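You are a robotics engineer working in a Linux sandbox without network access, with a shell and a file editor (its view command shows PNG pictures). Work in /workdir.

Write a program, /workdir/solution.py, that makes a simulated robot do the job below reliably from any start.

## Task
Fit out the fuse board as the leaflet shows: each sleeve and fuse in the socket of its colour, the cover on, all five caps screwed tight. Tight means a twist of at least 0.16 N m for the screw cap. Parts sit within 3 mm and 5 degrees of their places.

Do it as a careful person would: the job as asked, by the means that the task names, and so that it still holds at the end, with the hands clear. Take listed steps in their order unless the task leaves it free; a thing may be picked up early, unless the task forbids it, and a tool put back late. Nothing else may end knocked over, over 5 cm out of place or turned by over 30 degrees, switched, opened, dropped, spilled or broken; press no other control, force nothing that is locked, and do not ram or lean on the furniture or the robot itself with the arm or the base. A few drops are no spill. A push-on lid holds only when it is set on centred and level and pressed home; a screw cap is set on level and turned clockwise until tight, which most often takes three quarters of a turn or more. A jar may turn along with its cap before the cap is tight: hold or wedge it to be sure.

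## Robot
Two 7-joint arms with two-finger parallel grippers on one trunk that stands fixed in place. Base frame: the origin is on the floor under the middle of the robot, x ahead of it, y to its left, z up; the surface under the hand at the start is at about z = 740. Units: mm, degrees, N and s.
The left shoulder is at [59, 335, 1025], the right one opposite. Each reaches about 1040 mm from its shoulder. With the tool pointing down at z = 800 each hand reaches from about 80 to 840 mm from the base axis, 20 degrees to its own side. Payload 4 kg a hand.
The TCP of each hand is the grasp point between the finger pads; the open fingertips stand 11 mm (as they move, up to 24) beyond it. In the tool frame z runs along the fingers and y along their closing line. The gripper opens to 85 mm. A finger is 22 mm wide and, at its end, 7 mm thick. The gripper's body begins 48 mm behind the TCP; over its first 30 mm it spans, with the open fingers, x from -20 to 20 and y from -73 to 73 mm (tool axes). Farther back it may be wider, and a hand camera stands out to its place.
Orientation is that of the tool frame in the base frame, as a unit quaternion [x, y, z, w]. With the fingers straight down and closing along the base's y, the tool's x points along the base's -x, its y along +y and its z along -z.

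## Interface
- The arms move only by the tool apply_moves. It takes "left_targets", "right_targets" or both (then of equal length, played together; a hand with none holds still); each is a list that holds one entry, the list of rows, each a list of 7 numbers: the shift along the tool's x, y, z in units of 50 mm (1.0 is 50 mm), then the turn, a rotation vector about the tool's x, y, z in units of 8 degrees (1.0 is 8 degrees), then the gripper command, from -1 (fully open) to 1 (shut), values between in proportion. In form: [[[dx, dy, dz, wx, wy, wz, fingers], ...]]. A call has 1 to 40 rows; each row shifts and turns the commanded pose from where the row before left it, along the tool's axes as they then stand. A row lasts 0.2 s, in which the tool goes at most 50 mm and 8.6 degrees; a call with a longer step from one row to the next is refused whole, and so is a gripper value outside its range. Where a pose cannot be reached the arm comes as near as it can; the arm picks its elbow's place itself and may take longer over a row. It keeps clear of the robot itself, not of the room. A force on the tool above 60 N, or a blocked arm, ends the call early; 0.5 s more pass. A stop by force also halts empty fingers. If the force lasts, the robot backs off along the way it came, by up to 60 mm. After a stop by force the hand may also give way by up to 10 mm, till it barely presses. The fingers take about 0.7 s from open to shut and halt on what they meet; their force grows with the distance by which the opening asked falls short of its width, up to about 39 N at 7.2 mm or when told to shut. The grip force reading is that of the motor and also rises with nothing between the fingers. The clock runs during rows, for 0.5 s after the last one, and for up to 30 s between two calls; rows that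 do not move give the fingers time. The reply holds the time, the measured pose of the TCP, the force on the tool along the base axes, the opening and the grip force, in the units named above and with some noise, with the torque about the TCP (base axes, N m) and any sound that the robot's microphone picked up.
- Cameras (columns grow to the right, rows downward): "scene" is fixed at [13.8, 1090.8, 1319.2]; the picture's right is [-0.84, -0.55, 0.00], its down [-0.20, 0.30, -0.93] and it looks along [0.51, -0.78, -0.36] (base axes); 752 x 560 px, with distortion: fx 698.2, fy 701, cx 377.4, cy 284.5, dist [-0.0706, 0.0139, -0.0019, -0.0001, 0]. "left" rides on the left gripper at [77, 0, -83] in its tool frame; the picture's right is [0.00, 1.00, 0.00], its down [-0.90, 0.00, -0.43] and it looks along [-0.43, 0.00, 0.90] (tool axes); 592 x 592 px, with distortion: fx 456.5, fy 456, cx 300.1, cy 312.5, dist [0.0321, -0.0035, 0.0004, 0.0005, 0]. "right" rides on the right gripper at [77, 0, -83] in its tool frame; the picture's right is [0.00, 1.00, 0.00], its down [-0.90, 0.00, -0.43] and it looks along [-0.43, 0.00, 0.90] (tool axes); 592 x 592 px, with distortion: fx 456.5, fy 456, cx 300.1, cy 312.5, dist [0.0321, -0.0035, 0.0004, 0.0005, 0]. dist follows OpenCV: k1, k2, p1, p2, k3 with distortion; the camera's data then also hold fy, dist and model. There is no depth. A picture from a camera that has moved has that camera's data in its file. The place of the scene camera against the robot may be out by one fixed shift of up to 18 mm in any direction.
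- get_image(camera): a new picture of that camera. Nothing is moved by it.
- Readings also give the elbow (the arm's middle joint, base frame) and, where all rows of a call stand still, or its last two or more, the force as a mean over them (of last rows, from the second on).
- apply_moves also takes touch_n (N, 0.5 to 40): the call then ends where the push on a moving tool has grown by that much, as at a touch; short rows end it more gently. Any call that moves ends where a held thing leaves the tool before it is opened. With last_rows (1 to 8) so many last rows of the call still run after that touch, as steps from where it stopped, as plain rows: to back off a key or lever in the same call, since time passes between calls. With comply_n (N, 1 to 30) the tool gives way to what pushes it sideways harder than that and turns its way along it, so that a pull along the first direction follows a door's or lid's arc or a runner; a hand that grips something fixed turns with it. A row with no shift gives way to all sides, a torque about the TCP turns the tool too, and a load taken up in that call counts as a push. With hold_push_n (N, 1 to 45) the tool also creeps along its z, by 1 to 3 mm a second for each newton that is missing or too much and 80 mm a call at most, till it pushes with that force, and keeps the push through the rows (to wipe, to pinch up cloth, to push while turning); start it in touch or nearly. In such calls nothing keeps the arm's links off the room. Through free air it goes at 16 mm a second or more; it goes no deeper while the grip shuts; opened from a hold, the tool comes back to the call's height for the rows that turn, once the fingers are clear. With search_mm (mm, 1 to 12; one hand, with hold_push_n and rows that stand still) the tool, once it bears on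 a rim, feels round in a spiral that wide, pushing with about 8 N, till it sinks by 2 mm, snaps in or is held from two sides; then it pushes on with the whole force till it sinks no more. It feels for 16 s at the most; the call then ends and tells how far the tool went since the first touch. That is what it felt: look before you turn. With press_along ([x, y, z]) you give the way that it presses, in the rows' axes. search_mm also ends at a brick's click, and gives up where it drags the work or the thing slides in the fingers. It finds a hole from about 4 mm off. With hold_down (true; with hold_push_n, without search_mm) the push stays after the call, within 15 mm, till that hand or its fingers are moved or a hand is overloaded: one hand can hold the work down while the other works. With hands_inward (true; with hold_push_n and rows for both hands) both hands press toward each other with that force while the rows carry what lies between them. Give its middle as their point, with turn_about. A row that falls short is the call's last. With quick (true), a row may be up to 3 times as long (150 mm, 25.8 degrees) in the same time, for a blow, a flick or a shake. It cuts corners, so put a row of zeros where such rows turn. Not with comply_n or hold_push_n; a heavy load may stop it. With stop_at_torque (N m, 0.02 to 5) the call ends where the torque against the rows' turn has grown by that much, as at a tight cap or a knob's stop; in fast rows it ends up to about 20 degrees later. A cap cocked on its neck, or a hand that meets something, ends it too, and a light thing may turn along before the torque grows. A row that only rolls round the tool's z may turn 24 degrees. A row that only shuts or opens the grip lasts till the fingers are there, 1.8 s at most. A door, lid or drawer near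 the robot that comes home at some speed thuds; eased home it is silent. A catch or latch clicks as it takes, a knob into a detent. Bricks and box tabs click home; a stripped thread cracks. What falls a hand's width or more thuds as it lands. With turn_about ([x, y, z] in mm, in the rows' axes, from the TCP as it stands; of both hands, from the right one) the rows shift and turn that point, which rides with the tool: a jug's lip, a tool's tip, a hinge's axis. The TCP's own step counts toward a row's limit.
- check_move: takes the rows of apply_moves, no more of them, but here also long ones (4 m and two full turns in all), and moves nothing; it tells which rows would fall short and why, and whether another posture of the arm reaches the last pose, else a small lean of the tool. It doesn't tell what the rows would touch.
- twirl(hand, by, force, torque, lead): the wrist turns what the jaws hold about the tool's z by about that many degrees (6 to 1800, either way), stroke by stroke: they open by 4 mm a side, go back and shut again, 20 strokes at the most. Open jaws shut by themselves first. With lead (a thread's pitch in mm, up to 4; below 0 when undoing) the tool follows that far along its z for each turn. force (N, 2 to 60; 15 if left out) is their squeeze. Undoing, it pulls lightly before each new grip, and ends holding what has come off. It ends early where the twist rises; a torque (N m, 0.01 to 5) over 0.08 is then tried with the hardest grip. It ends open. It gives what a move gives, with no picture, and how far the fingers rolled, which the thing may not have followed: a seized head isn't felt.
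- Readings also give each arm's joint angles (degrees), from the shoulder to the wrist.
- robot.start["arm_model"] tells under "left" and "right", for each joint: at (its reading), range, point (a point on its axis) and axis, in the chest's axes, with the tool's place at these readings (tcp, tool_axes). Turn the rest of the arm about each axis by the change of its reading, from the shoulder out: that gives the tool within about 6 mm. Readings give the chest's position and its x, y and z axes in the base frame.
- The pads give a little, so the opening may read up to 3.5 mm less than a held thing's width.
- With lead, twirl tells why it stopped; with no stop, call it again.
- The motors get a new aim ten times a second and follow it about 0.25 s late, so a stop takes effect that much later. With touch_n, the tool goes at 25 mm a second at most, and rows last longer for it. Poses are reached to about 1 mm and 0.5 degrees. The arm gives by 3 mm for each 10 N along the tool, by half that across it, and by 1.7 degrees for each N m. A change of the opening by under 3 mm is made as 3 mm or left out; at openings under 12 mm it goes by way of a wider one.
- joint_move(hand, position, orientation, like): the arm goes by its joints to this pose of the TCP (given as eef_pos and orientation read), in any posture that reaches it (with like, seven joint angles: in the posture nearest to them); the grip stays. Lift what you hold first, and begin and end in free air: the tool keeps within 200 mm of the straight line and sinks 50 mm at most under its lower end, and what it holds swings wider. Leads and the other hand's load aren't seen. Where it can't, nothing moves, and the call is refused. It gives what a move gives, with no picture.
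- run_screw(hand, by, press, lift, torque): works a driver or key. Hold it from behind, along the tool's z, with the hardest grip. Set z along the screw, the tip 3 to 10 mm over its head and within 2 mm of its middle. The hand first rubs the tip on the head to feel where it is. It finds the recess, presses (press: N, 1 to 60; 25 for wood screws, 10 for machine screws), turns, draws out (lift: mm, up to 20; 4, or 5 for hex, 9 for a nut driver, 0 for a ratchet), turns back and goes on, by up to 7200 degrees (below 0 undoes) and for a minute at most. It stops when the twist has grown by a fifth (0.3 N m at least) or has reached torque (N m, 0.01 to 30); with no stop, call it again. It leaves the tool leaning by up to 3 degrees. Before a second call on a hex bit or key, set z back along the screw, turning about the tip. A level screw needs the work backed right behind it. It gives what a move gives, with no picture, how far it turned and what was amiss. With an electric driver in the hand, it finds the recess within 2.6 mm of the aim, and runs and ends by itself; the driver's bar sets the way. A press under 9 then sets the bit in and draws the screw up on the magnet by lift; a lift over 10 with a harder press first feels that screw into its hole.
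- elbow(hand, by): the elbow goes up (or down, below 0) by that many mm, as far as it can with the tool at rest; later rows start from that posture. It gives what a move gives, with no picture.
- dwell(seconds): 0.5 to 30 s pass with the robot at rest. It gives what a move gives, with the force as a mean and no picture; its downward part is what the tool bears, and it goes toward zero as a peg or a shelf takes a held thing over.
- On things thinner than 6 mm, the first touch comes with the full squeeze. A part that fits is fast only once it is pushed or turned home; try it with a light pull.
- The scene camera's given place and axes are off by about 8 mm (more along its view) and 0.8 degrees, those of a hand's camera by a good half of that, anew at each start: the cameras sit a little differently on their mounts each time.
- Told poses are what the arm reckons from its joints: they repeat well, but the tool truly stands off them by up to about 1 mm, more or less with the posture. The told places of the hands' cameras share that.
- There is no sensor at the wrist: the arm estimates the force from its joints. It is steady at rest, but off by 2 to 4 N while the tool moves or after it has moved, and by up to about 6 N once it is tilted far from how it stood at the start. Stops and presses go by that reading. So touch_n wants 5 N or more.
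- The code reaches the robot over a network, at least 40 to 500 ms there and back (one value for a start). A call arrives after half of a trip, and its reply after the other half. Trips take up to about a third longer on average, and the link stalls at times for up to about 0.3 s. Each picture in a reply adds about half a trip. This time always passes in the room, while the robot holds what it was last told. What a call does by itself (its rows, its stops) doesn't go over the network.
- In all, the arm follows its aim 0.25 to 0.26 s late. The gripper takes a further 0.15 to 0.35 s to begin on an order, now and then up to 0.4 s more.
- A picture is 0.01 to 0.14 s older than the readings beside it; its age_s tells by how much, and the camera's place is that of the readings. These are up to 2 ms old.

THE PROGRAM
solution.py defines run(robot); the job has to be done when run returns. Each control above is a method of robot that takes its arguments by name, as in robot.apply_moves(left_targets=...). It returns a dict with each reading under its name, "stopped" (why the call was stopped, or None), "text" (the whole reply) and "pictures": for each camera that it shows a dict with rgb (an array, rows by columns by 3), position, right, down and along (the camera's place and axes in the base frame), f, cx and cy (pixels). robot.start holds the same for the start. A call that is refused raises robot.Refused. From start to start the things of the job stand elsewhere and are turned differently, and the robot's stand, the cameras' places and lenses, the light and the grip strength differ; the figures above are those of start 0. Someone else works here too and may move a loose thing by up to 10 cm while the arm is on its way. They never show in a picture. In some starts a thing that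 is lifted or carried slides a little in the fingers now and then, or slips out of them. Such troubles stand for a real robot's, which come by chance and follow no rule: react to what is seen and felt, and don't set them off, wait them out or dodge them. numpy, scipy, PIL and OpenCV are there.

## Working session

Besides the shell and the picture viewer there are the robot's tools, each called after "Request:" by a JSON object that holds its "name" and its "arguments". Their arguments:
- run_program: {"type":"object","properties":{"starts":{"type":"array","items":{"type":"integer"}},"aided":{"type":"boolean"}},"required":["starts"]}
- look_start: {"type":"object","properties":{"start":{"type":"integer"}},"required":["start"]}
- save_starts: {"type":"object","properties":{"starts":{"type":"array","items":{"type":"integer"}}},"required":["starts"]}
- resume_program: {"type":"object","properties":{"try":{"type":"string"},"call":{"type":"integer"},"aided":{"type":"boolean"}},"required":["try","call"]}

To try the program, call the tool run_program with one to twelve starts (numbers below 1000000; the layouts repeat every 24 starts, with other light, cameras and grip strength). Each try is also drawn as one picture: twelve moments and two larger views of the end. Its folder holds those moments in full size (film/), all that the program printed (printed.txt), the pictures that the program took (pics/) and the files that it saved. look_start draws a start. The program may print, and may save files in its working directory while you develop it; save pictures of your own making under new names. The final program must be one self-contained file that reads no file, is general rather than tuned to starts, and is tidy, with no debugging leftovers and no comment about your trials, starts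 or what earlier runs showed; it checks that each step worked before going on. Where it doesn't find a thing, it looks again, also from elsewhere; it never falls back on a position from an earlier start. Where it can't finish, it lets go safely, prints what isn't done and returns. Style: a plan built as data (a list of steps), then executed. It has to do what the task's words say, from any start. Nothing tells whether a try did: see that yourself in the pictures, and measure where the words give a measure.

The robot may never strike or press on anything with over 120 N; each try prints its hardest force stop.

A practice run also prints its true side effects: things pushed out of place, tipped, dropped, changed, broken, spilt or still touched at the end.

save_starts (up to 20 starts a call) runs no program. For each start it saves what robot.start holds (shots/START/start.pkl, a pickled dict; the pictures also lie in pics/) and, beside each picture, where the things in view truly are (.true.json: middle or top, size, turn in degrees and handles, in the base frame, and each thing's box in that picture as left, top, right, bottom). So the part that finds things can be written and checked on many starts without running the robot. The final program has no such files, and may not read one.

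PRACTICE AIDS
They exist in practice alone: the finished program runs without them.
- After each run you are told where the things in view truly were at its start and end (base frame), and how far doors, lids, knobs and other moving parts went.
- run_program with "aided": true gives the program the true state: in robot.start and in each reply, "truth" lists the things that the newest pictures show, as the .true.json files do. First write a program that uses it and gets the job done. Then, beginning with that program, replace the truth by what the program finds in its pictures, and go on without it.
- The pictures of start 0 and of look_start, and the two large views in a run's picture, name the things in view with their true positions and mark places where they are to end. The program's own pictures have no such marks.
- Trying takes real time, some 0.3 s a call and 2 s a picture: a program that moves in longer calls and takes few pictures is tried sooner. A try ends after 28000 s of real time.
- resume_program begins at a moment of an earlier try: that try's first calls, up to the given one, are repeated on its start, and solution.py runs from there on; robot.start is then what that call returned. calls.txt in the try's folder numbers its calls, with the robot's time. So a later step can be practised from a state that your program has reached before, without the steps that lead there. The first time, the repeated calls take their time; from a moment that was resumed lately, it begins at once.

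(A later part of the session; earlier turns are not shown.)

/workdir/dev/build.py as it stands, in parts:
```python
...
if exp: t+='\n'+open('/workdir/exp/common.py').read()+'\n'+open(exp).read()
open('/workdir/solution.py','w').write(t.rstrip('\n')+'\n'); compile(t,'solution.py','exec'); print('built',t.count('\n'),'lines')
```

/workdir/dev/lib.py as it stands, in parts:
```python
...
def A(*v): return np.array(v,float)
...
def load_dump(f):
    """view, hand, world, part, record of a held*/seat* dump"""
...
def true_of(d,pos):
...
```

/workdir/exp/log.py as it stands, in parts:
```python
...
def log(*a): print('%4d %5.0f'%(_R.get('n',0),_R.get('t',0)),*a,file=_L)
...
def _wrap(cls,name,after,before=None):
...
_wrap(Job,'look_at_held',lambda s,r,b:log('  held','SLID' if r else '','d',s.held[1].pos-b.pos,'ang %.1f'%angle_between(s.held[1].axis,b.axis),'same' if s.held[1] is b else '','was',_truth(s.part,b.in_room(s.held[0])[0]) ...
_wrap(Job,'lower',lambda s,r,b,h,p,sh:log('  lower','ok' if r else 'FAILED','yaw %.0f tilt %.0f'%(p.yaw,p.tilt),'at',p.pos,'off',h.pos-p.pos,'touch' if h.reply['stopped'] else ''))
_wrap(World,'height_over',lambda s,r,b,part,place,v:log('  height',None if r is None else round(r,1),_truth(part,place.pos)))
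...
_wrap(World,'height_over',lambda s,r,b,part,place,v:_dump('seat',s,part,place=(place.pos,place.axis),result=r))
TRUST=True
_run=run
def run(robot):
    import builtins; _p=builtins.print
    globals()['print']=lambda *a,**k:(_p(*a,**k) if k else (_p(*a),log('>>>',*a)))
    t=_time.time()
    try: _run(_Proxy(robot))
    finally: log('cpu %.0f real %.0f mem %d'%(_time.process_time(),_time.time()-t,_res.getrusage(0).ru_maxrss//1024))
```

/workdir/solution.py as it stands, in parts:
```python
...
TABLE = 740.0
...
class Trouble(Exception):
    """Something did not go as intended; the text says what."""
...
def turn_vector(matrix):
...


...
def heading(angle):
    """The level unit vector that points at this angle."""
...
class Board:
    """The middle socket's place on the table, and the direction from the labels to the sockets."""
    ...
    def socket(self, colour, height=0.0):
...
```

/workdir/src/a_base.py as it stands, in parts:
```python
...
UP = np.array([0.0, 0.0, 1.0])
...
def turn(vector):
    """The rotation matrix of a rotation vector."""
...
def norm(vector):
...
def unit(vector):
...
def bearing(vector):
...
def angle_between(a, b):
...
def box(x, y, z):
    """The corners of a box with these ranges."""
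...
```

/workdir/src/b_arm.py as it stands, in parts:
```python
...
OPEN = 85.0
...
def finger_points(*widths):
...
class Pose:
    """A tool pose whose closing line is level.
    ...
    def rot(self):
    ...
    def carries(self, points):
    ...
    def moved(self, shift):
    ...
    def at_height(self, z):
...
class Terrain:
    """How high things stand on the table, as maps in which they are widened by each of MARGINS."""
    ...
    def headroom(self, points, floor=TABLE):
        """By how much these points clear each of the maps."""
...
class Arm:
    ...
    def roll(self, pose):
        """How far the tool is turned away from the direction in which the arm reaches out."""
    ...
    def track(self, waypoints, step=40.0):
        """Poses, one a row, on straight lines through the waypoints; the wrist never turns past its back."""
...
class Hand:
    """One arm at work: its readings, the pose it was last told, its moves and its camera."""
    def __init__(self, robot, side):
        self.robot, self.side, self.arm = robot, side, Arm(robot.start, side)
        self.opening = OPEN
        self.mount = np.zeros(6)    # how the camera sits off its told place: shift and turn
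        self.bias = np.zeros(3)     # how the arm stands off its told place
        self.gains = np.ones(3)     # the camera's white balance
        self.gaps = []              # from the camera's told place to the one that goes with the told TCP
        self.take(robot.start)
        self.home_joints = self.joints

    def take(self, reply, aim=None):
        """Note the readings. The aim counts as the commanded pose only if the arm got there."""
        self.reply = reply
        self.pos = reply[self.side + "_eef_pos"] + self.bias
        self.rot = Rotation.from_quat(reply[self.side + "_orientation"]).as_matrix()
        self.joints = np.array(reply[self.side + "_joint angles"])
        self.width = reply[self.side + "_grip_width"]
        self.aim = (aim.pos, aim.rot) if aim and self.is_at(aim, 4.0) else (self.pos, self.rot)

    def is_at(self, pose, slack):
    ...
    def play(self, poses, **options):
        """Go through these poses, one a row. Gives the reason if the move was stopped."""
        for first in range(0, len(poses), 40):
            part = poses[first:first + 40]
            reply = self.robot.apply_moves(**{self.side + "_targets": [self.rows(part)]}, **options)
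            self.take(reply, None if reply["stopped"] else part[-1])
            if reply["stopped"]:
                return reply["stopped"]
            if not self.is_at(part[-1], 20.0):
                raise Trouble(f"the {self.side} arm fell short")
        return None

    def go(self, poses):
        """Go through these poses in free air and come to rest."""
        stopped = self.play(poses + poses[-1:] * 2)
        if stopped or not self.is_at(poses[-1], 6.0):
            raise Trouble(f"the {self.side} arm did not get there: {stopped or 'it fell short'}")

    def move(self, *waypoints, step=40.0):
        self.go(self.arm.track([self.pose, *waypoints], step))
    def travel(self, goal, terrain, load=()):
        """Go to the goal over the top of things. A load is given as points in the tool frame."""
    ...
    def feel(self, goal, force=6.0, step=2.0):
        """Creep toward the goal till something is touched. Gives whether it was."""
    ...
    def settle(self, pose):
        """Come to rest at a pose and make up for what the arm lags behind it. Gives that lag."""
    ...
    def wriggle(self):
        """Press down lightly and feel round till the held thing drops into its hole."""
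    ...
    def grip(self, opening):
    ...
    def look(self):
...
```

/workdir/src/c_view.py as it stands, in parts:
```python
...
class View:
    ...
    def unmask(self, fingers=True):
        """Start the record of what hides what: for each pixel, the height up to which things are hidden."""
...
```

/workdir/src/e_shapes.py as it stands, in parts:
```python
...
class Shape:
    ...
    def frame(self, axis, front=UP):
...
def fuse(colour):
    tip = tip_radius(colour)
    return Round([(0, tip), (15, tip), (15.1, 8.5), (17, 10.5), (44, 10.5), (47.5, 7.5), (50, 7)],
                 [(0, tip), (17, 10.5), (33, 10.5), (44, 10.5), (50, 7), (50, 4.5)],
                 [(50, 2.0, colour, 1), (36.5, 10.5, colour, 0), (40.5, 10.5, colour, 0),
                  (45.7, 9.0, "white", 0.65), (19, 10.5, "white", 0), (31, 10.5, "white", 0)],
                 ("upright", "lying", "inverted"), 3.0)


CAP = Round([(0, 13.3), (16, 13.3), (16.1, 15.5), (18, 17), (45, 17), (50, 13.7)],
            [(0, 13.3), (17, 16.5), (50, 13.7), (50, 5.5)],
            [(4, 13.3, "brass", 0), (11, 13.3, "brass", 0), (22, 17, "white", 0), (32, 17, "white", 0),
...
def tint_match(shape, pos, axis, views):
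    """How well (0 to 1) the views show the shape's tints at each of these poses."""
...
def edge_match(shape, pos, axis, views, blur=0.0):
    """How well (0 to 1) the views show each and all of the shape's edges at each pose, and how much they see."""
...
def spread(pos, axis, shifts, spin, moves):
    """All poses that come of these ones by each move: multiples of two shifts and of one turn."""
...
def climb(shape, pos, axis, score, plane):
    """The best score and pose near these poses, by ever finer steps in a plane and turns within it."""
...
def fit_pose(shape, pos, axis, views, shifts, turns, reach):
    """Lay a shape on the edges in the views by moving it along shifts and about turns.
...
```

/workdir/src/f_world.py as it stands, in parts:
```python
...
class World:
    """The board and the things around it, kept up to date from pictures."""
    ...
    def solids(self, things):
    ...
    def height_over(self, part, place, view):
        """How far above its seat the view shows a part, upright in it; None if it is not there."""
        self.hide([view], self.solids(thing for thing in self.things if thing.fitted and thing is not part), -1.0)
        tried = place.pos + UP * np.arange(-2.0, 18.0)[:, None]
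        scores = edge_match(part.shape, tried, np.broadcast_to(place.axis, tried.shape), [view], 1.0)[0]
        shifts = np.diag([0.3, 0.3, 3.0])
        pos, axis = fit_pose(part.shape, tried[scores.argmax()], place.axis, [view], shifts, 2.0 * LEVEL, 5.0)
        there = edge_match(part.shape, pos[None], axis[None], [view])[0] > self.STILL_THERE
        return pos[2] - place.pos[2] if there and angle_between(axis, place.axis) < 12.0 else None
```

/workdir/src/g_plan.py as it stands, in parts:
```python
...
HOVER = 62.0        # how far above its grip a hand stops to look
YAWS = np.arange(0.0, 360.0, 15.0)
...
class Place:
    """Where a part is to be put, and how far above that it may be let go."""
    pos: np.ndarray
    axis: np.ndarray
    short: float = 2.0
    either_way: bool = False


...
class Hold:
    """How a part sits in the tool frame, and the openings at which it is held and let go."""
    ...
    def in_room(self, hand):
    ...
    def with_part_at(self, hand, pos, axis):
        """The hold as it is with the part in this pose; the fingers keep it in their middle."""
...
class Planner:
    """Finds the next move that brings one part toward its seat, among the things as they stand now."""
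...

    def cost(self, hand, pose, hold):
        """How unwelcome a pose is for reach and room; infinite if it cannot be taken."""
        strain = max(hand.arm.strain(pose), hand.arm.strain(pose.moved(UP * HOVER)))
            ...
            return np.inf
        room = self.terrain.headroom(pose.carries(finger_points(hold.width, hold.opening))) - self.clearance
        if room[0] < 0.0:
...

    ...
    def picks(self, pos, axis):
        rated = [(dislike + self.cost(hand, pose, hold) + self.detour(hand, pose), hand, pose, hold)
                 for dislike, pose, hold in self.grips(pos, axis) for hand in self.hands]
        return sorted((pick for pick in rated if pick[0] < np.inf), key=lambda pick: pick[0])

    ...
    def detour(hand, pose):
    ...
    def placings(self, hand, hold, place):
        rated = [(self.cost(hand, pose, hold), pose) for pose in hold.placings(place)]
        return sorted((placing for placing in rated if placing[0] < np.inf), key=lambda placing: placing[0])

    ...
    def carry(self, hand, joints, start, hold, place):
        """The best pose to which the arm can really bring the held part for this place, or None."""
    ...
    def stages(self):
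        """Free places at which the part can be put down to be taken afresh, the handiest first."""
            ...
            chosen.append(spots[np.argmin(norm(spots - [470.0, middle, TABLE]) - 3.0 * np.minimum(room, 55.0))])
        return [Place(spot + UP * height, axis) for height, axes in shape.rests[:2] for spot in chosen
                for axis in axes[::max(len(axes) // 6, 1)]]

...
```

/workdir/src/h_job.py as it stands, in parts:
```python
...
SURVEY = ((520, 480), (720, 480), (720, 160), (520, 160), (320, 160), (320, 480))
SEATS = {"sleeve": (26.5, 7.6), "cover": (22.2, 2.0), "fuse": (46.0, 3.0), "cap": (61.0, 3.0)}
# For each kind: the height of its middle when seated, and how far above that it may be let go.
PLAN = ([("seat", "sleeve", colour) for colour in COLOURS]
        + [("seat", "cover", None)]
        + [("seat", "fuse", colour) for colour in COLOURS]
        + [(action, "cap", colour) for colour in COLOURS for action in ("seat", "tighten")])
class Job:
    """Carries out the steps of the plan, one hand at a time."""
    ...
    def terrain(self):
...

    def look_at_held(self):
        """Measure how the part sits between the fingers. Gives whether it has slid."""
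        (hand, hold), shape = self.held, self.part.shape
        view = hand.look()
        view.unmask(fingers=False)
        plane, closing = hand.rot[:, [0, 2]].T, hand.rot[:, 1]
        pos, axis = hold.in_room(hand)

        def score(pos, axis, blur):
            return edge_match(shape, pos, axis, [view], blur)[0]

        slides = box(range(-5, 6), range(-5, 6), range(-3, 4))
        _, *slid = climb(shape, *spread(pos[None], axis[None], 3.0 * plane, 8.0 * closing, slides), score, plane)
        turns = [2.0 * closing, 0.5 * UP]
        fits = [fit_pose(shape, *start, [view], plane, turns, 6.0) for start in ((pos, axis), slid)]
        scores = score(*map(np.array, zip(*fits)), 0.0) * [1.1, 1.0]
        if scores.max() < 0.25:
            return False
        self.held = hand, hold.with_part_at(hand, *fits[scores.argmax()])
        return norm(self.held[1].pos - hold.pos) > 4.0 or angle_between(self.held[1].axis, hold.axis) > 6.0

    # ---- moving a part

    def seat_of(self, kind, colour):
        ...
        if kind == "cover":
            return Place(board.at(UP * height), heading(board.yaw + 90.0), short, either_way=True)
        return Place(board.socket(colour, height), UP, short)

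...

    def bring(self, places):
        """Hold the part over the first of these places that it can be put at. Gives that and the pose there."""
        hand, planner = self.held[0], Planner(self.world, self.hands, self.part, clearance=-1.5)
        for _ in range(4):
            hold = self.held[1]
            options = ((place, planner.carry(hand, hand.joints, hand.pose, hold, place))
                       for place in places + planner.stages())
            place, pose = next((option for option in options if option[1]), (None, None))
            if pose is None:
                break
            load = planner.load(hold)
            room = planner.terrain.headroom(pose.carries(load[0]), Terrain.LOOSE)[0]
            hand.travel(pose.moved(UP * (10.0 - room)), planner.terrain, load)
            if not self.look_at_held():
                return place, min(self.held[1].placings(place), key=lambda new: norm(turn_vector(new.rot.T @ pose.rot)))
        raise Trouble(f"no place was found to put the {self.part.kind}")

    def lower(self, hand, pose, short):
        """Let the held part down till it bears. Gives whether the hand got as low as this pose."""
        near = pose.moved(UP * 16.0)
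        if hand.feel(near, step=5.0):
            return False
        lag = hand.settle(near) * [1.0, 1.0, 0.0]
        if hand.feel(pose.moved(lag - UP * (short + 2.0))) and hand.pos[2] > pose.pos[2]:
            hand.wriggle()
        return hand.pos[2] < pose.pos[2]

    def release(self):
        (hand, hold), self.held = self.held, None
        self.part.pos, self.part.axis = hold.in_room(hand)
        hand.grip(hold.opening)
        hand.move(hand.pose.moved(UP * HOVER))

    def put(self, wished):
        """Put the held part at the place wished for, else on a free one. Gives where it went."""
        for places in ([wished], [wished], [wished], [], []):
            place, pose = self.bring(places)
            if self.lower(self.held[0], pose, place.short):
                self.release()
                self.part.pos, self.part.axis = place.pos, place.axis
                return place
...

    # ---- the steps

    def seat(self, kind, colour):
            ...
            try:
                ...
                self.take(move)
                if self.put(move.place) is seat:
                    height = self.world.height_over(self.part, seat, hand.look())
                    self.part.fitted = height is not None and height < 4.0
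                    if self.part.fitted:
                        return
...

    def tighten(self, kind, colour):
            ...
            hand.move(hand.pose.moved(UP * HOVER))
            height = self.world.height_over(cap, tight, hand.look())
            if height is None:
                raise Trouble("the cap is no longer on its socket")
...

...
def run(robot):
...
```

```bash
cd /workdir; python - <<'E'
p='src/e_shapes.py'; t=open(p).read()
t=t.replace("[(0, 13.3), (17, 16.5), (50, 13.7), (50, 5.5)]","[(0, 13.3), (16.3, 16.5), (50, 13.9), (50, 5.7)]").replace("(45, 17), (50, 13.7)],","(45, 17), (50, 13.9)],")
t=t.replace("[(0, tip), (17, 10.5), (33, 10.5), (44, 10.5), (50, 7), (50, 4.5)]","[(0, tip), (16.3, 10.3), (32, 10.5), (43.7, 10.5), (50, 7), (50, 4.5)]")
t=t.replace("(15.1, 8.5), (17, 10.5), (44, 10.5)","(15.1, 8.5), (16.5, 10.5), (44, 10.5)")
t=t.rstrip('\n')+'''


def fit_held(shape, pos, axis, view, tool):
    """The pose of a part that was last known in this one, between fingers that have these axes; or None.

    It can only have slid and turned in the plane of the pads.
    """
    def score(pos, axis, blur):
        return edge_match(shape, pos, axis, [view], blur)[0]

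    def refined(pos, axis):
        return fit_pose(shape, pos, axis, [view], tool.T, [2.0 * closing, 0.5 * UP], 6.0)

    view.unmask(fingers=False)
    plane, closing = tool[:, [0, 2]].T, tool[:, 1]
    pos, axis = refined(pos, axis)
    slides = spread(pos[None], axis[None], 2.0 * plane, 6.0 * closing, box(range(-7, 8), range(-7, 8), range(-5, 6)))
    fits = [(pos, axis), refined(*climb(shape, *slides, score, plane)[1:])]
    scores = score(*map(np.array, zip(*fits)), 0.0) + [0.08, 0.0]
    return fits[scores.argmax()] if scores.max() > 0.35 else None


'''
open(p,'w').write(t)
E
cat > dev/h4.py <<'E'
exec(open('/workdir/dev/lib.py').read())
import collections
R=collections.defaultdict(list); rng=np.random.default_rng(0); t0=time.time()
for f in sorted(glob.glob(sys.argv[1]+'/held*.pkl')):
    v,h,W,part,d=load_dump(f); hold=Hold(*d['hold']); pos,axis=hold.in_room(h); t=true_of(d,pos)
    if t is None or norm(A(*t['centre'])-pos)>2.0: continue
    sh=part.shape; plane,closing=h.rot[:,[0,2]].T,h.rot[:,1]; row=[]
    for mag in (0,1,1,2):
        p0=pos+rng.uniform(-4,4,2)@plane*mag; a0=turn(closing*rng.uniform(-8,8)*mag)@axis
        r=fit_held(sh,p0,a0,v,h.rot)
        row.append((norm(r[0]-pos),angle_between(r[1],axis)) if r else (99,99))
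    R[part.kind].append(row)
    if max(x[0] for x in row)>3 or max(x[1] for x in row)>5: print(f,part.kind,part.colour,round(bearing([-hold.axis[2],hold.axis[0]])),np.round(row,1).tolist())
for k,r in R.items():
    r=np.array(r); print(k,len(r),'median',np.median(r,0).tolist().__repr__()[:0],np.median(r[...,0],0),'max',r[...,0].max(0),'ang',np.median(r[...,1],0))
print(time.time()-t0)
E
export OMP_NUM_THREADS=1 OPENBLAS_NUM_THREADS=1; python dev/h4.py 'runs/020*'
```

```text
runs/020_start1/held0085.pkl sleeve grey 0 [[0.8, 1.8], [1.7, 2.3], [0.6, 4.4], [12.9, 35.3]]
runs/020_start2/held0053.pkl sleeve green 0 [[0.4, 1.7], [0.3, 1.8], [0.9, 4.5], [10.9, 5.4]]
runs/020_start2/held0086.pkl sleeve red 0 [[0.6, 0.4], [0.7, 0.4], [17.1, 39.0], [0.6, 0.4]]
runs/020_start2/held0153.pkl sleeve yellow 0 [[0.7, 1.0], [0.6, 1.0], [6.3, 12.0], [12.1, 49.0]]
runs/020_start2/held0186.pkl fuse green 12 [[0.9, 0.5], [0.7, 0.2], [13.1, 19.8], [12.0, 20.7]]
runs/020_start2/held0202.pkl fuse red 12 [[0.6, 0.3], [11.8, 19.7], [0.9, 0.9], [6.7, 18.8]]
runs/020_start2/held0219.pkl fuse grey 12 [[1.2, 0.3], [17.8, 12.1], [21.5, 13.0], [19.2, 11.7]]
runs/020_start2/held0236.pkl fuse blue 25 [[1.5, 2.0], [18.7, 2.3], [0.6, 0.4], [22.1, 22.5]]
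runs/020_start2/held0252.pkl fuse yellow 115 [[4.4, 3.5], [3.1, 9.9], [4.8, 5.4], [4.7, 8.8]]
runs/020_start2/held0300.pkl cap None 65 [[1.6, 0.2], [1.7, 0.3], [10.5, 10.1], [10.5, 10.1]]
runs/020_start4/held0160.pkl fuse green 25 [[0.6, 0.1], [11.9, 15.1], [0.8, 0.1], [12.6, 27.3]]
runs/020_start4/held0176.pkl fuse red 0 [[1.1, 0.5], [7.7, 19.0], [7.6, 16.3], [23.7, 31.2]]
runs/020_start4/held0192.pkl fuse grey 12 [[0.5, 0.1], [1.4, 1.5], [20.0, 17.3], [9.0, 21.2]]
runs/020_start4/held0208.pkl fuse blue 12 [[20.1, 12.9], [0.9, 1.1], [19.1, 13.9], [20.0, 25.6]]
runs/020_start4/held0224.pkl fuse yellow 25 [[1.0, 0.4], [0.9, 0.4], [2.6, 5.0], [13.5, 7.9]]
runs/020_start4/held0265.pkl cap None -40 [[0.9, 0.2], [0.8, 3.7], [0.9, 5.1], [0.9, 5.0]]
runs/020_start4/held0299.pkl cap None -40 [[0.2, 1.9], [6.4, 4.0], [3.3, 5.4], [0.3, 3.7]]
runs/020_start4/held0375.pkl cap None 55 [[2.3, 0.8], [2.9, 2.0], [7.8, 18.1], [2.3, 0.7]]
runs/020_start4/held0411.pkl cap None 3 [[1.1, 0.3], [4.4, 2.8], [1.1, 0.3], [1.3, 0.8]]
runs/020_start7/held0053.pkl sleeve green 0 [[1.2, 1.7], [3.5, 5.7], [3.2, 1.6], [1.3, 1.7]]
runs/020_start7/held0069.pkl sleeve red 25 [[2.2, 0.3], [2.2, 0.3], [2.2, 0.3], [1.3, 7.6]]
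runs/020_start7/held0084.pkl sleeve red 0 [[0.3, 1.5], [3.2, 2.3], [1.4, 4.9], [0.4, 1.5]]
runs/020_start7/held0100.pkl sleeve grey 25 [[1.4, 0.2], [1.5, 0.2], [1.4, 0.1], [2.7, 18.0]]
runs/020_start7/held0115.pkl sleeve grey 0 [[1.0, 1.6], [2.9, 3.6], [19.6, 37.6], [1.0, 1.6]]
runs/020_start7/held0131.pkl sleeve blue 0 [[0.5, 1.7], [0.5, 1.7], [12.9, 45.1], [12.9, 45.1]]
runs/020_start7/held0147.pkl sleeve yellow 0 [[0.7, 1.7], [16.8, 35.1], [0.7, 1.7], [0.7, 1.6]]
runs/020_start7/held0198.pkl fuse red 0 [[0.5, 0.0], [0.5, 0.3], [9.3, 16.4], [27.9, 18.5]]
runs/020_start7/held0214.pkl fuse grey 0 [[0.3, 0.9], [6.6, 1.5], [0.9, 0.3], [5.8, 3.8]]
runs/020_start7/held0230.pkl fuse blue 0 [[0.5, 0.5], [0.5, 0.5], [1.8, 5.7], [13.0, 34.3]]
runs/020_start7/held0246.pkl fuse yellow 12 [[0.3, 0.5], [4.1, 3.9], [8.0, 20.8], [17.7, 44.3]]
runs/020_start7/held0341.pkl cap None 101 [[1.7, 0.6], [1.8, 0.6], [1.7, 0.6], [2.2, 8.9]]
runs/020_start7/held0515.pkl cap None 145 [[0.7, 1.1], [2.3, 9.5], [1.4, 6.3], [1.8, 9.7]]
runs/020_start7/held0522.pkl cap None 142 [[1.6, 1.9], [3.6, 6.7], [1.7, 2.0], [3.5, 6.9]]
sleeve 22 median  [0.69 0.78 0.85 1.  ] max [ 2.18 16.83 19.64 12.87] ang [1.38 1.47 1.64 1.78]
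cover 4 median  [1.06 1.37 1.39 1.08] max [1.48 1.72 1.79 1.5 ] ang [0.31 0.48 0.38 0.27]
fuse 16 median  [ 0.75  2.54  3.68 12.79] max [20.06 18.73 21.51 27.9 ] ang [ 0.48  1.5   5.57 19.75]
cap 17 median  [0.96 1.73 1.09 0.96] max [ 2.27  6.43 10.5  10.47] ang [0.76 2.13 1.96 3.15]
51.747719526290894
```

```bash
cd /workdir; cat > dev/h5.py <<'E'
exec(open('/workdir/dev/lib.py').read())
import collections
R=collections.defaultdict(list); t0=time.time()
for f in sorted(glob.glob(sys.argv[1]+'/held*.pkl')):
    v,h,W,part,d=load_dump(f); hold=Hold(*d['hold']); pos,axis=hold.in_room(h); t=true_of(d,pos)
    if t is None or norm(A(*t['centre'])-pos)>2.0: continue
    sh=part.shape; closing=h.rot[:,1]; ray=unit(pos-v.eye); plane=np.array([np.cross(ray,closing),ray]); v.unmask(False)
    P,X=spread(pos[None],axis[None],plane*[[0.7],[3.]],4*closing,box(np.arange(-20,21)+.3,np.arange(-4,5)+.3,np.arange(-7,8)+.3))
    s=edge_match(sh,P,X,[v],0.)[0]
    best=[]
    for k in range(6):
        i=s.argmax(); p,a=fit_pose(sh,P[i],X[i],[v],h.rot.T,[2*closing,.5*UP],4.)
        best.append((edge_match(sh,p[None],a[None],[v])[0][0],s[i],tint_match(sh,p[None],a[None],[v])[0],norm(p-pos),angle_between(a,axis)))
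        s[(norm(P-P[i])<5)&(X@X[i]>np.cos(np.radians(9)))]=0
    best=np.array(best); good=(best[:,3]<3.5)&(best[:,4]<6)
    g=best[good][best[good,0].argmax()] if good.any() else np.zeros(5); b=best[~good][best[~good,0].argmax()] if (~good).any() else np.zeros(5)
    if g[0]<b[0]+0.08: print(f[5:],part.kind,part.colour,round(bearing([-hold.axis[2],hold.axis[0]])),'good',g,'bad',b)
    R[part.kind].append((g[0],b[0]))
for k,r in R.items(): print(k,len(r),np.mean(r,0))
print(time.time()-t0)
E
export OMP_NUM_THREADS=1 OPENBLAS_NUM_THREADS=1; python dev/h5.py 'runs/020*'
```

```text
020_start1/held0069.pkl sleeve red 0 good [0.6  0.52 0.9  0.81 1.33] bad [0.57 0.49 0.9  3.83 3.65]
020_start2/held0053.pkl sleeve green 0 good [0.61 0.6  0.78 0.34 1.79] bad [ 0.56  0.6   0.76 10.67  5.61]
020_start2/held0069.pkl sleeve red 37 good [0.77 0.77 0.91 0.44 3.85] bad [0.74 0.78 0.91 1.74 7.77]
020_start2/held0086.pkl sleeve red 0 good [0.58 0.56 0.91 0.57 0.44] bad [0.51 0.53 0.91 6.82 3.53]
020_start2/held0103.pkl sleeve grey 0 good [0.57 0.53 0.76 0.5  1.65] bad [0.51 0.52 0.75 3.31 6.05]
020_start2/held0137.pkl sleeve yellow 0 good [0.61 0.55 0.37 1.14 1.3 ] bad [0.53 0.54 0.28 9.58 0.13]
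020_start2/held0153.pkl sleeve yellow 0 good [0.54 0.53 0.42 0.91 0.93] bad [0.5  0.52 0.24 6.06 2.18]
020_start2/held0186.pkl fuse green 12 good [0.64 0.66 0.13 0.82 0.43] bad [ 0.6   0.62  0.09 12.63 19.92]
020_start2/held0202.pkl fuse red 12 good [0.6  0.57 0.14 0.46 0.08] bad [ 0.58  0.57  0.42  9.14 19.67]
020_start2/held0219.pkl fuse grey 12 good [0.53 0.55 0.02 1.31 0.21] bad [ 0.55  0.58  0.04  8.21 20.51]
020_start2/held0236.pkl fuse blue 25 good [0.58 0.62 0.52 1.63 2.  ] bad [ 0.65  0.61  0.14 18.81  0.06]
020_start2/held0252.pkl fuse yellow 115 good [0. 0. 0. 0. 0.] bad [ 0.46  0.42  0.03  8.81 20.39]
020_start2/held0267.pkl fuse yellow 78 good [0.64 0.58 0.73 0.34 0.21] bad [ 0.57  0.58  0.76 15.33 21.67]
020_start2/held0284.pkl cap None 116 good [0.79 0.78 0.31 0.72 3.06] bad [0.74 0.56 0.31 1.7  6.43]
020_start2/held0300.pkl cap None 65 good [0.53 0.52 0.86 1.67 0.22] bad [ 0.55  0.52  0.46 10.49 10.25]
020_start2/held0417.pkl cap None 65 good [0.59 0.56 0.86 1.44 0.1 ] bad [0.54 0.53 0.46 7.7  8.2 ]
020_start4/held0053.pkl sleeve green 0 good [0.68 0.63 0.6  0.74 1.4 ] bad [0.63 0.52 0.59 4.92 4.39]
020_start4/held0096.pkl sleeve grey 0 good [0.55 0.54 0.76 0.48 1.1 ] bad [0.47 0.5  0.66 8.09 4.52]
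020_start4/held0128.pkl sleeve yellow 0 good [0.52 0.53 0.37 0.66 1.94] bad [0.53 0.54 0.5  6.28 4.96]
020_start4/held0160.pkl fuse green 25 good [0.64 0.64 0.17 1.82 2.84] bad [ 0.58  0.56  0.06 20.98  6.68]
020_start4/held0176.pkl fuse red 0 good [0.57 0.52 0.21 1.61 0.56] bad [ 0.55  0.54  0.16  8.69 16.29]
020_start4/held0208.pkl fuse blue 12 good [0.58 0.6  0.43 0.72 0.55] bad [ 0.62  0.59  0.42  6.94 12.1 ]
020_start4/held0224.pkl fuse yellow 25 good [0. 0. 0. 0. 0.] bad [0.6  0.58 0.05 5.12 5.99]
020_start4/held0375.pkl cap None 55 good [0.71 0.6  0.67 2.26 0.76] bad [ 0.7   0.68  0.67  7.37 17.29]
020_start7/held0069.pkl sleeve red 25 good [0.63 0.59 0.91 2.4  0.37] bad [ 0.72  0.65  0.91  2.57 17.58]
020_start7/held0084.pkl sleeve red 0 good [0.69 0.7  0.73 0.35 1.51] bad [0.63 0.61 0.72 4.47 2.5 ]
020_start7/held0100.pkl sleeve grey 25 good [0.69 0.67 0.09 1.49 0.14] bad [ 0.72  0.68  0.11  2.69 17.86]
020_start7/held0115.pkl sleeve grey 0 good [0.7  0.63 0.73 0.95 1.61] bad [0.64 0.62 0.73 3.59 7.2 ]
020_start7/held0147.pkl sleeve yellow 0 good [0.57 0.55 0.41 0.87 1.97] bad [ 0.5   0.51  0.3   1.22 11.12]
020_start7/held0182.pkl fuse green -12 good [0.59 0.56 0.17 1.45 1.2 ] bad [0.56 0.49 0.45 6.1  3.26]
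020_start7/held0198.pkl fuse red 0 good [0.62 0.57 0.19 0.54 0.01] bad [ 0.57  0.51  0.33 11.31 17.85]
020_start7/held0214.pkl fuse grey 0 good [0.55 0.55 0.17 0.34 0.88] bad [ 0.54  0.54  0.14  8.79 16.06]
020_start7/held0230.pkl fuse blue 0 good [0.62 0.57 0.18 0.53 0.51] bad [ 0.56  0.58  0.25 10.05 18.07]
020_start7/held0246.pkl fuse yellow 12 good [0.62 0.61 0.08 0.25 0.43] bad [ 0.59  0.61  0.26  7.93 22.02]
020_start7/held0275.pkl cap None 78 good [0.62 0.61 0.63 2.11 0.28] bad [ 0.55  0.52  0.46 10.11 13.76]
020_start7/held0316.pkl cap None 65 good [0.74 0.58 0.46 1.74 1.58] bad [ 0.67  0.65  0.48 11.3   7.54]
020_start7/held0515.pkl cap None 145 good [0.62 0.52 0.79 2.01 0.1 ] bad [0.68 0.68 0.78 1.91 9.39]
020_start7/held0522.pkl cap None 142 good [0.63 0.65 0.75 1.23 0.75] bad [0.64 0.57 0.76 3.03 8.44]
sleeve 22 [0.63 0.56]
cover 4 [0.61 0.39]
fuse 16 [0.53 0.57]
cap 17 [0.67 0.55]
40.572893142700195
```

```bash
cd /workdir; python - <<'E'
def sub(p,*pairs):
    t=open(p).read()
    for a,b in pairs:
        assert t.count(a)==1,(p,a,t.count(a)); t=t.replace(a,b)
    open(p,'w').write(t)
t=open('src/e_shapes.py').read(); i=t.index('def fit_held')
t=t[:i]+'''def fit_held(shape, pos, axis, view, tool):
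    """The pose of a part that was last known in this one, between fingers that have these axes.

    It can only have slid and turned in the plane of the pads.
    """
    def score(pos, axis, blur):
        return edge_match(shape, pos, axis, [view], blur)[0]

    def refined(pos, axis):
        pos, axis = fit_pose(shape, pos, axis, [view], tool.T, [2.0 * closing, 0.5 * UP], 6.0)
        return score(pos[None], axis[None], 0.0)[0], pos, axis

    view.unmask(fingers=False)
    closing, sight = tool[:, 1], unit(pos - view.eye)
    fits = [(0.3, pos, axis), refined(pos, axis)]
    if fits[1][0] < 0.4:
        steps = np.array([0.7 * np.cross(sight, closing), 3.0 * sight])
        slid = spread(pos[None], axis[None], steps, 4.0 * closing, box(range(-17, 18), range(-4, 5), range(-5, 6)))
        scores = score(*slid, 0.0) - 0.004 * norm(slid[0] - pos) - 0.3 * norm(slid[1] - axis)
        fits.append(refined(*(tried[scores.argmax()] for tried in slid)))
    return max(fits, key=lambda fit: fit[0])[1:]


'''
open('src/e_shapes.py','w').write(t)

sub('src/b_arm.py',
('''        self.take(robot.start)
        self.home_joints''','''        self.aim = np.zeros(3), np.eye(3)       # the commanded position and rotation
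        self.take(robot.start)
        self.home_joints'''),
('''        """Note the readings. The aim counts as the commanded pose only if the arm got there."""''',
'''        """Note the readings. They also stand in for the commanded pose where that is off them."""'''),
('''        self.aim = (aim.pos, aim.rot) if aim and self.is_at(aim, 4.0) else (self.pos, self.rot)
''','''        pos, rot = (aim.pos, aim.rot) if aim else (self.pos, self.aim[1])
        self.aim = (pos if norm(pos - self.pos) < 3.0 else self.pos,
                    rot if norm(turn_vector(rot.T @ self.rot)) < 1.0 else self.rot)
'''),
("if not self.is_at(part[-1], 20.0):","if not self.is_at(part[-1], 30.0):"),
('''        stopped = self.play(poses + poses[-1:] * 2)
        if stopped or not self.is_at(poses[-1], 6.0):
''','''        stopped = self.play(poses + poses[-1:] * 2)
        if not stopped and not self.is_at(poses[-1], 3.0):
            stopped = self.play(self.arm.track([self.pose, poses[-1]]) + poses[-1:] * 2)
        if stopped or not self.is_at(poses[-1], 6.0):
'''))

t=open('src/h_job.py').read()
i,j=t.index('    def look_at_held'),t.index('    # ---- moving a part')
t=t[:i]+'''    def look_at_held(self):
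        """See how the part sits between the fingers. Gives whether it has slid."""
        hand, hold = self.held
        seen = hold.with_part_at(hand, *fit_held(self.part.shape, *hold.in_room(hand), hand.look(), hand.rot))
        slid = norm(seen.pos - hold.pos) > 2.5 or angle_between(seen.axis, hold.axis) > 4.5
        if slid:
            self.held = hand, seen
        return slid

    def inspect(self, hand, place):
        """Look at the part from aslant. Gives how far above its place it is; None if it is not there."""
        top = place.pos + UP * (self.part.shape.solids[0] @ self.part.shape.frame(place.axis))[:, 2].max()
        planner = Planner(self.world, self.hands, self.part)
        poses = [Pose(top + heading(yaw) * 90.0 + UP * 60.0, yaw) for yaw in YAWS]
        hand.opening = OPEN
        self.go(hand, min(poses, key=lambda pose: planner.cost(hand, pose, OPEN, OPEN) + abs(hand.arm.roll(pose)) / 300.0))
        return self.world.height_over(self.part, place, hand.look())

'''+t[j:]
i,j=t.index('    def bring'),t.index('    # ---- the steps')
t=t[:i]+'''    def bring(self, places):
        """Hold the part over the first of these places that it can be put at, else over a free one.

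        Gives that place and the pose of the hand there.
        """
        hand, planner = self.held[0], Planner(self.world, self.hands, self.part, clearance=-1.5)
        for looks in range(4):
            hold = self.held[1]
            options = ((place, planner.carry(hand, hand.joints, hand.pose, hold, place))
                       for place in places + planner.stages())
            place, pose = next((option for option in options if option[1]), (None, None))
            if pose is None:
                raise Trouble(f"no place was found to put the {self.part.kind}")
            load = planner.load(hold)
            room = planner.terrain.headroom(pose.carries(load[0]), Terrain.LOOSE)[0]
            hand.travel(pose.moved(UP * (10.0 - room)), planner.terrain, load)
            if looks == 3 or not self.look_at_held():
                return place, pose

    def lower(self, pose, place):
        """Let the held part down till it bears. Gives whether it got as low as its place asks."""
        hand, near = self.held[0], pose.moved(UP * 16.0)
        if hand.feel(near, step=5.0):
            return False
        lag = hand.settle(near) * [1.0, 1.0, 0.0]
        touched = hand.feel(pose.moved(lag - UP * (place.short + 2.0)))
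        if touched and hand.pos[2] > pose.pos[2] and place.fixed:
            hand.wriggle()
        return hand.pos[2] < pose.pos[2]

    def release(self):
        (hand, hold), self.held = self.held, None
        hand.grip(hold.opening)
        hand.move(hand.pose.moved(UP * HOVER))

    def put(self, wished):
        """Put the held part at the place wished for, else on a free one. Gives where it went."""
        for places in (wished, wished, []):
            place, pose = self.bring(places)
            if self.lower(pose, place) or not place.fixed:
                self.part.pos, self.part.axis = place.pos, place.axis
                self.release()
                return place

    def let_go(self):
        """After a trouble: set down what is held, and lift the hands clear."""
        if self.held and self.held[0].width > self.held[1].width - 4.0:
            try:
                self.put([])
            except Trouble:
                if self.held:
                    hand, hold = self.held
                    hand.feel(hand.pose.moved(UP * (TABLE + 8.0 - hold.in_room(hand)[0][2])), step=4.0)
        if self.held:
            self.part.pos = None
            self.release()
        for hand in self.hands:
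            if hand.pos[2] < TABLE + 130.0:
                hand.grip(max(hand.opening, hand.width + 7.0))
                hand.move(hand.pose.at_height(TABLE + 140.0))

'''+t[j:]
open('src/h_job.py','w').write(t)
sub('src/h_job.py',
('''                if self.put(move.place) is seat:
                    height = self.world.height_over(self.part, seat, hand.look())
                    self.part.fitted = height is not None and height < 4.0
''','''                if self.put([move.place]) is seat:
                    height = self.inspect(hand, seat)
                    self.part.fitted = height is not None and abs(height) < 4.5
'''),
("            height = self.world.height_over(cap, tight, hand.look())\n","            height = self.inspect(hand, tight)\n"),
("heading(board.yaw + 90.0), short, either_way=True)","heading(board.yaw + 90.0), short, fixed=True, either_way=True)"),
("return Place(board.socket(colour, height), UP, short)","return Place(board.socket(colour, height), UP, short, fixed=True)"),
('"cap": (61.0, 3.0)}','"cap": (61.0, 4.0)}'))
sub('src/g_plan.py',
('''    short: float = 2.0
''','''    short: float = 2.0
    fixed: bool = False         # a seat on the board, not a free place on the table
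'''),
("    def cost(self, hand, pose, hold):","    def cost(self, hand, pose, width, opening):"),
("finger_points(hold.width, hold.opening))) - self","finger_points(width, opening))) - self"),
("self.cost(hand, pose, hold) + self.detour(hand, pose), hand, pose, hold)\n                 for","self.cost(hand, pose, hold.width, hold.opening) + self.detour(hand, pose), hand, pose, hold)\n                 for"),
("[(self.cost(hand, pose, hold), pose) for","[(self.cost(hand, pose, hold.width, hold.opening), pose) for"),
('''        return [Place(spot + UP * height, axis) for height, axes in shape.rests[:2] for spot in chosen
''','''        rests = sorted(shape.rests[:2], key=lambda rest: len(rest[1]))
        return [Place(spot + UP * height, axis) for height, axes in rests for spot in chosen
'''))
sub('src/f_world.py',("np.arange(-2.0, 18.0)","np.arange(-3.0, 20.0)"),("np.diag([0.3, 0.3, 3.0])","np.diag([0.1, 0.1, 3.0])"))
sub('exp/log.py',
("lambda s,r,b,h,p,sh:log('  lower','ok' if r else 'FAILED','yaw %.0f tilt %.0f'%(p.yaw,p.tilt),'at',p.pos,'off',h.pos-p.pos,'touch' if h.reply['stopped'] else ''))",
 "lambda s,r,b,p,pl:log('  lower','ok' if r else 'FAILED','yaw %.0f tilt %.0f'%(p.yaw,p.tilt),'at',p.pos,'off',s.held[0].pos-p.pos,'touch' if s.held[0].reply['stopped'] else '','' if pl.fixed else 'STAGE %s'%pl.axis))"),
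("TRUST=True\n",'''TRUST=False
RESUME=None
_play=Hand.play
def _play2(s,poses,**k):
    r=None
    try:
        r=_play(s,poses,**k); return r
    finally:
        if not r and not k and not s.is_at(poses[-1],4.): log('  OFF',s.side,len(poses),s.pos-poses[-1].pos,turn_vector(s.rot@poses[-1].rot.T),'q',s.joints)
Hand.play=_play2
_HK='opening mount bias gains gaps aim home_joints'.split()
def _state(s,*a):
    W=s.world
    pickle.dump(dict(hands=[{k:getattr(h,k) for k in _HK} for h in s.hands],board=(W.board.x,W.board.y,W.board.yaw),top=W.top,things=[(t.pos,t.axis,t.fitted) for t in W.things],step=('seat',)+a[:2]),open('state%04d.pkl'%_R['n'],'wb'))
_wrap(Job,'choose',lambda *a:None,_state)
def _resume(s):
    class V:
        def plan_view(s,g,t): return np.ones(g.shape[:2])
    d=_R['state']; s.world=W=World(Board(*d['board']),[V()]); W.top=d['top']
    for t,(p,a,f) in zip(W.things,d['things']): t.pos,t.axis,t.fitted=p,a,f
    for h,x in zip(s.hands,d['hands']): h.__dict__.update(x); h.take(h.reply)
'''),
("    t=_time.time()\n",'''    t=_time.time()
    if RESUME:
        _R['state']=d=pickle.load(open(RESUME,'rb')); _R['n']=int(RESUME[-8:-4]); Job.begin=_resume; del PLAN[:PLAN.index(d['step'])]
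'''))
sub('dev/build.py',("open('/workdir/solution.py','w')","import os\nif os.environ.get('RESUME'): t=t.replace('RESUME=None','RESUME=%r'%os.path.abspath(os.environ['RESUME']))\nopen('/workdir/solution.py','w')"))
E
grep -n "def inspect" -A9 src/h_job.py | head -12; python dev/build.py exp/log.py
```

```text
94:    def inspect(self, hand, place):
95-        """Look at the part from aslant. Gives how far above its place it is; None if it is not there."""
96-        top = place.pos + UP * (self.part.shape.solids[0] @ self.part.shape.frame(place.axis))[:, 2].max()
97-        planner = Planner(self.world, self.hands, self.part)
98-        poses = [Pose(top + heading(yaw) * 90.0 + UP * 60.0, yaw) for yaw in YAWS]
99-        hand.opening = OPEN
100-        self.go(hand, min(poses, key=lambda pose: planner.cost(hand, pose, OPEN, OPEN) + abs(hand.arm.roll(pose)) / 300.0))
101-        return self.world.height_over(self.part, place, hand.look())
102-
103-    # ---- moving a part
built 1667 lines
```

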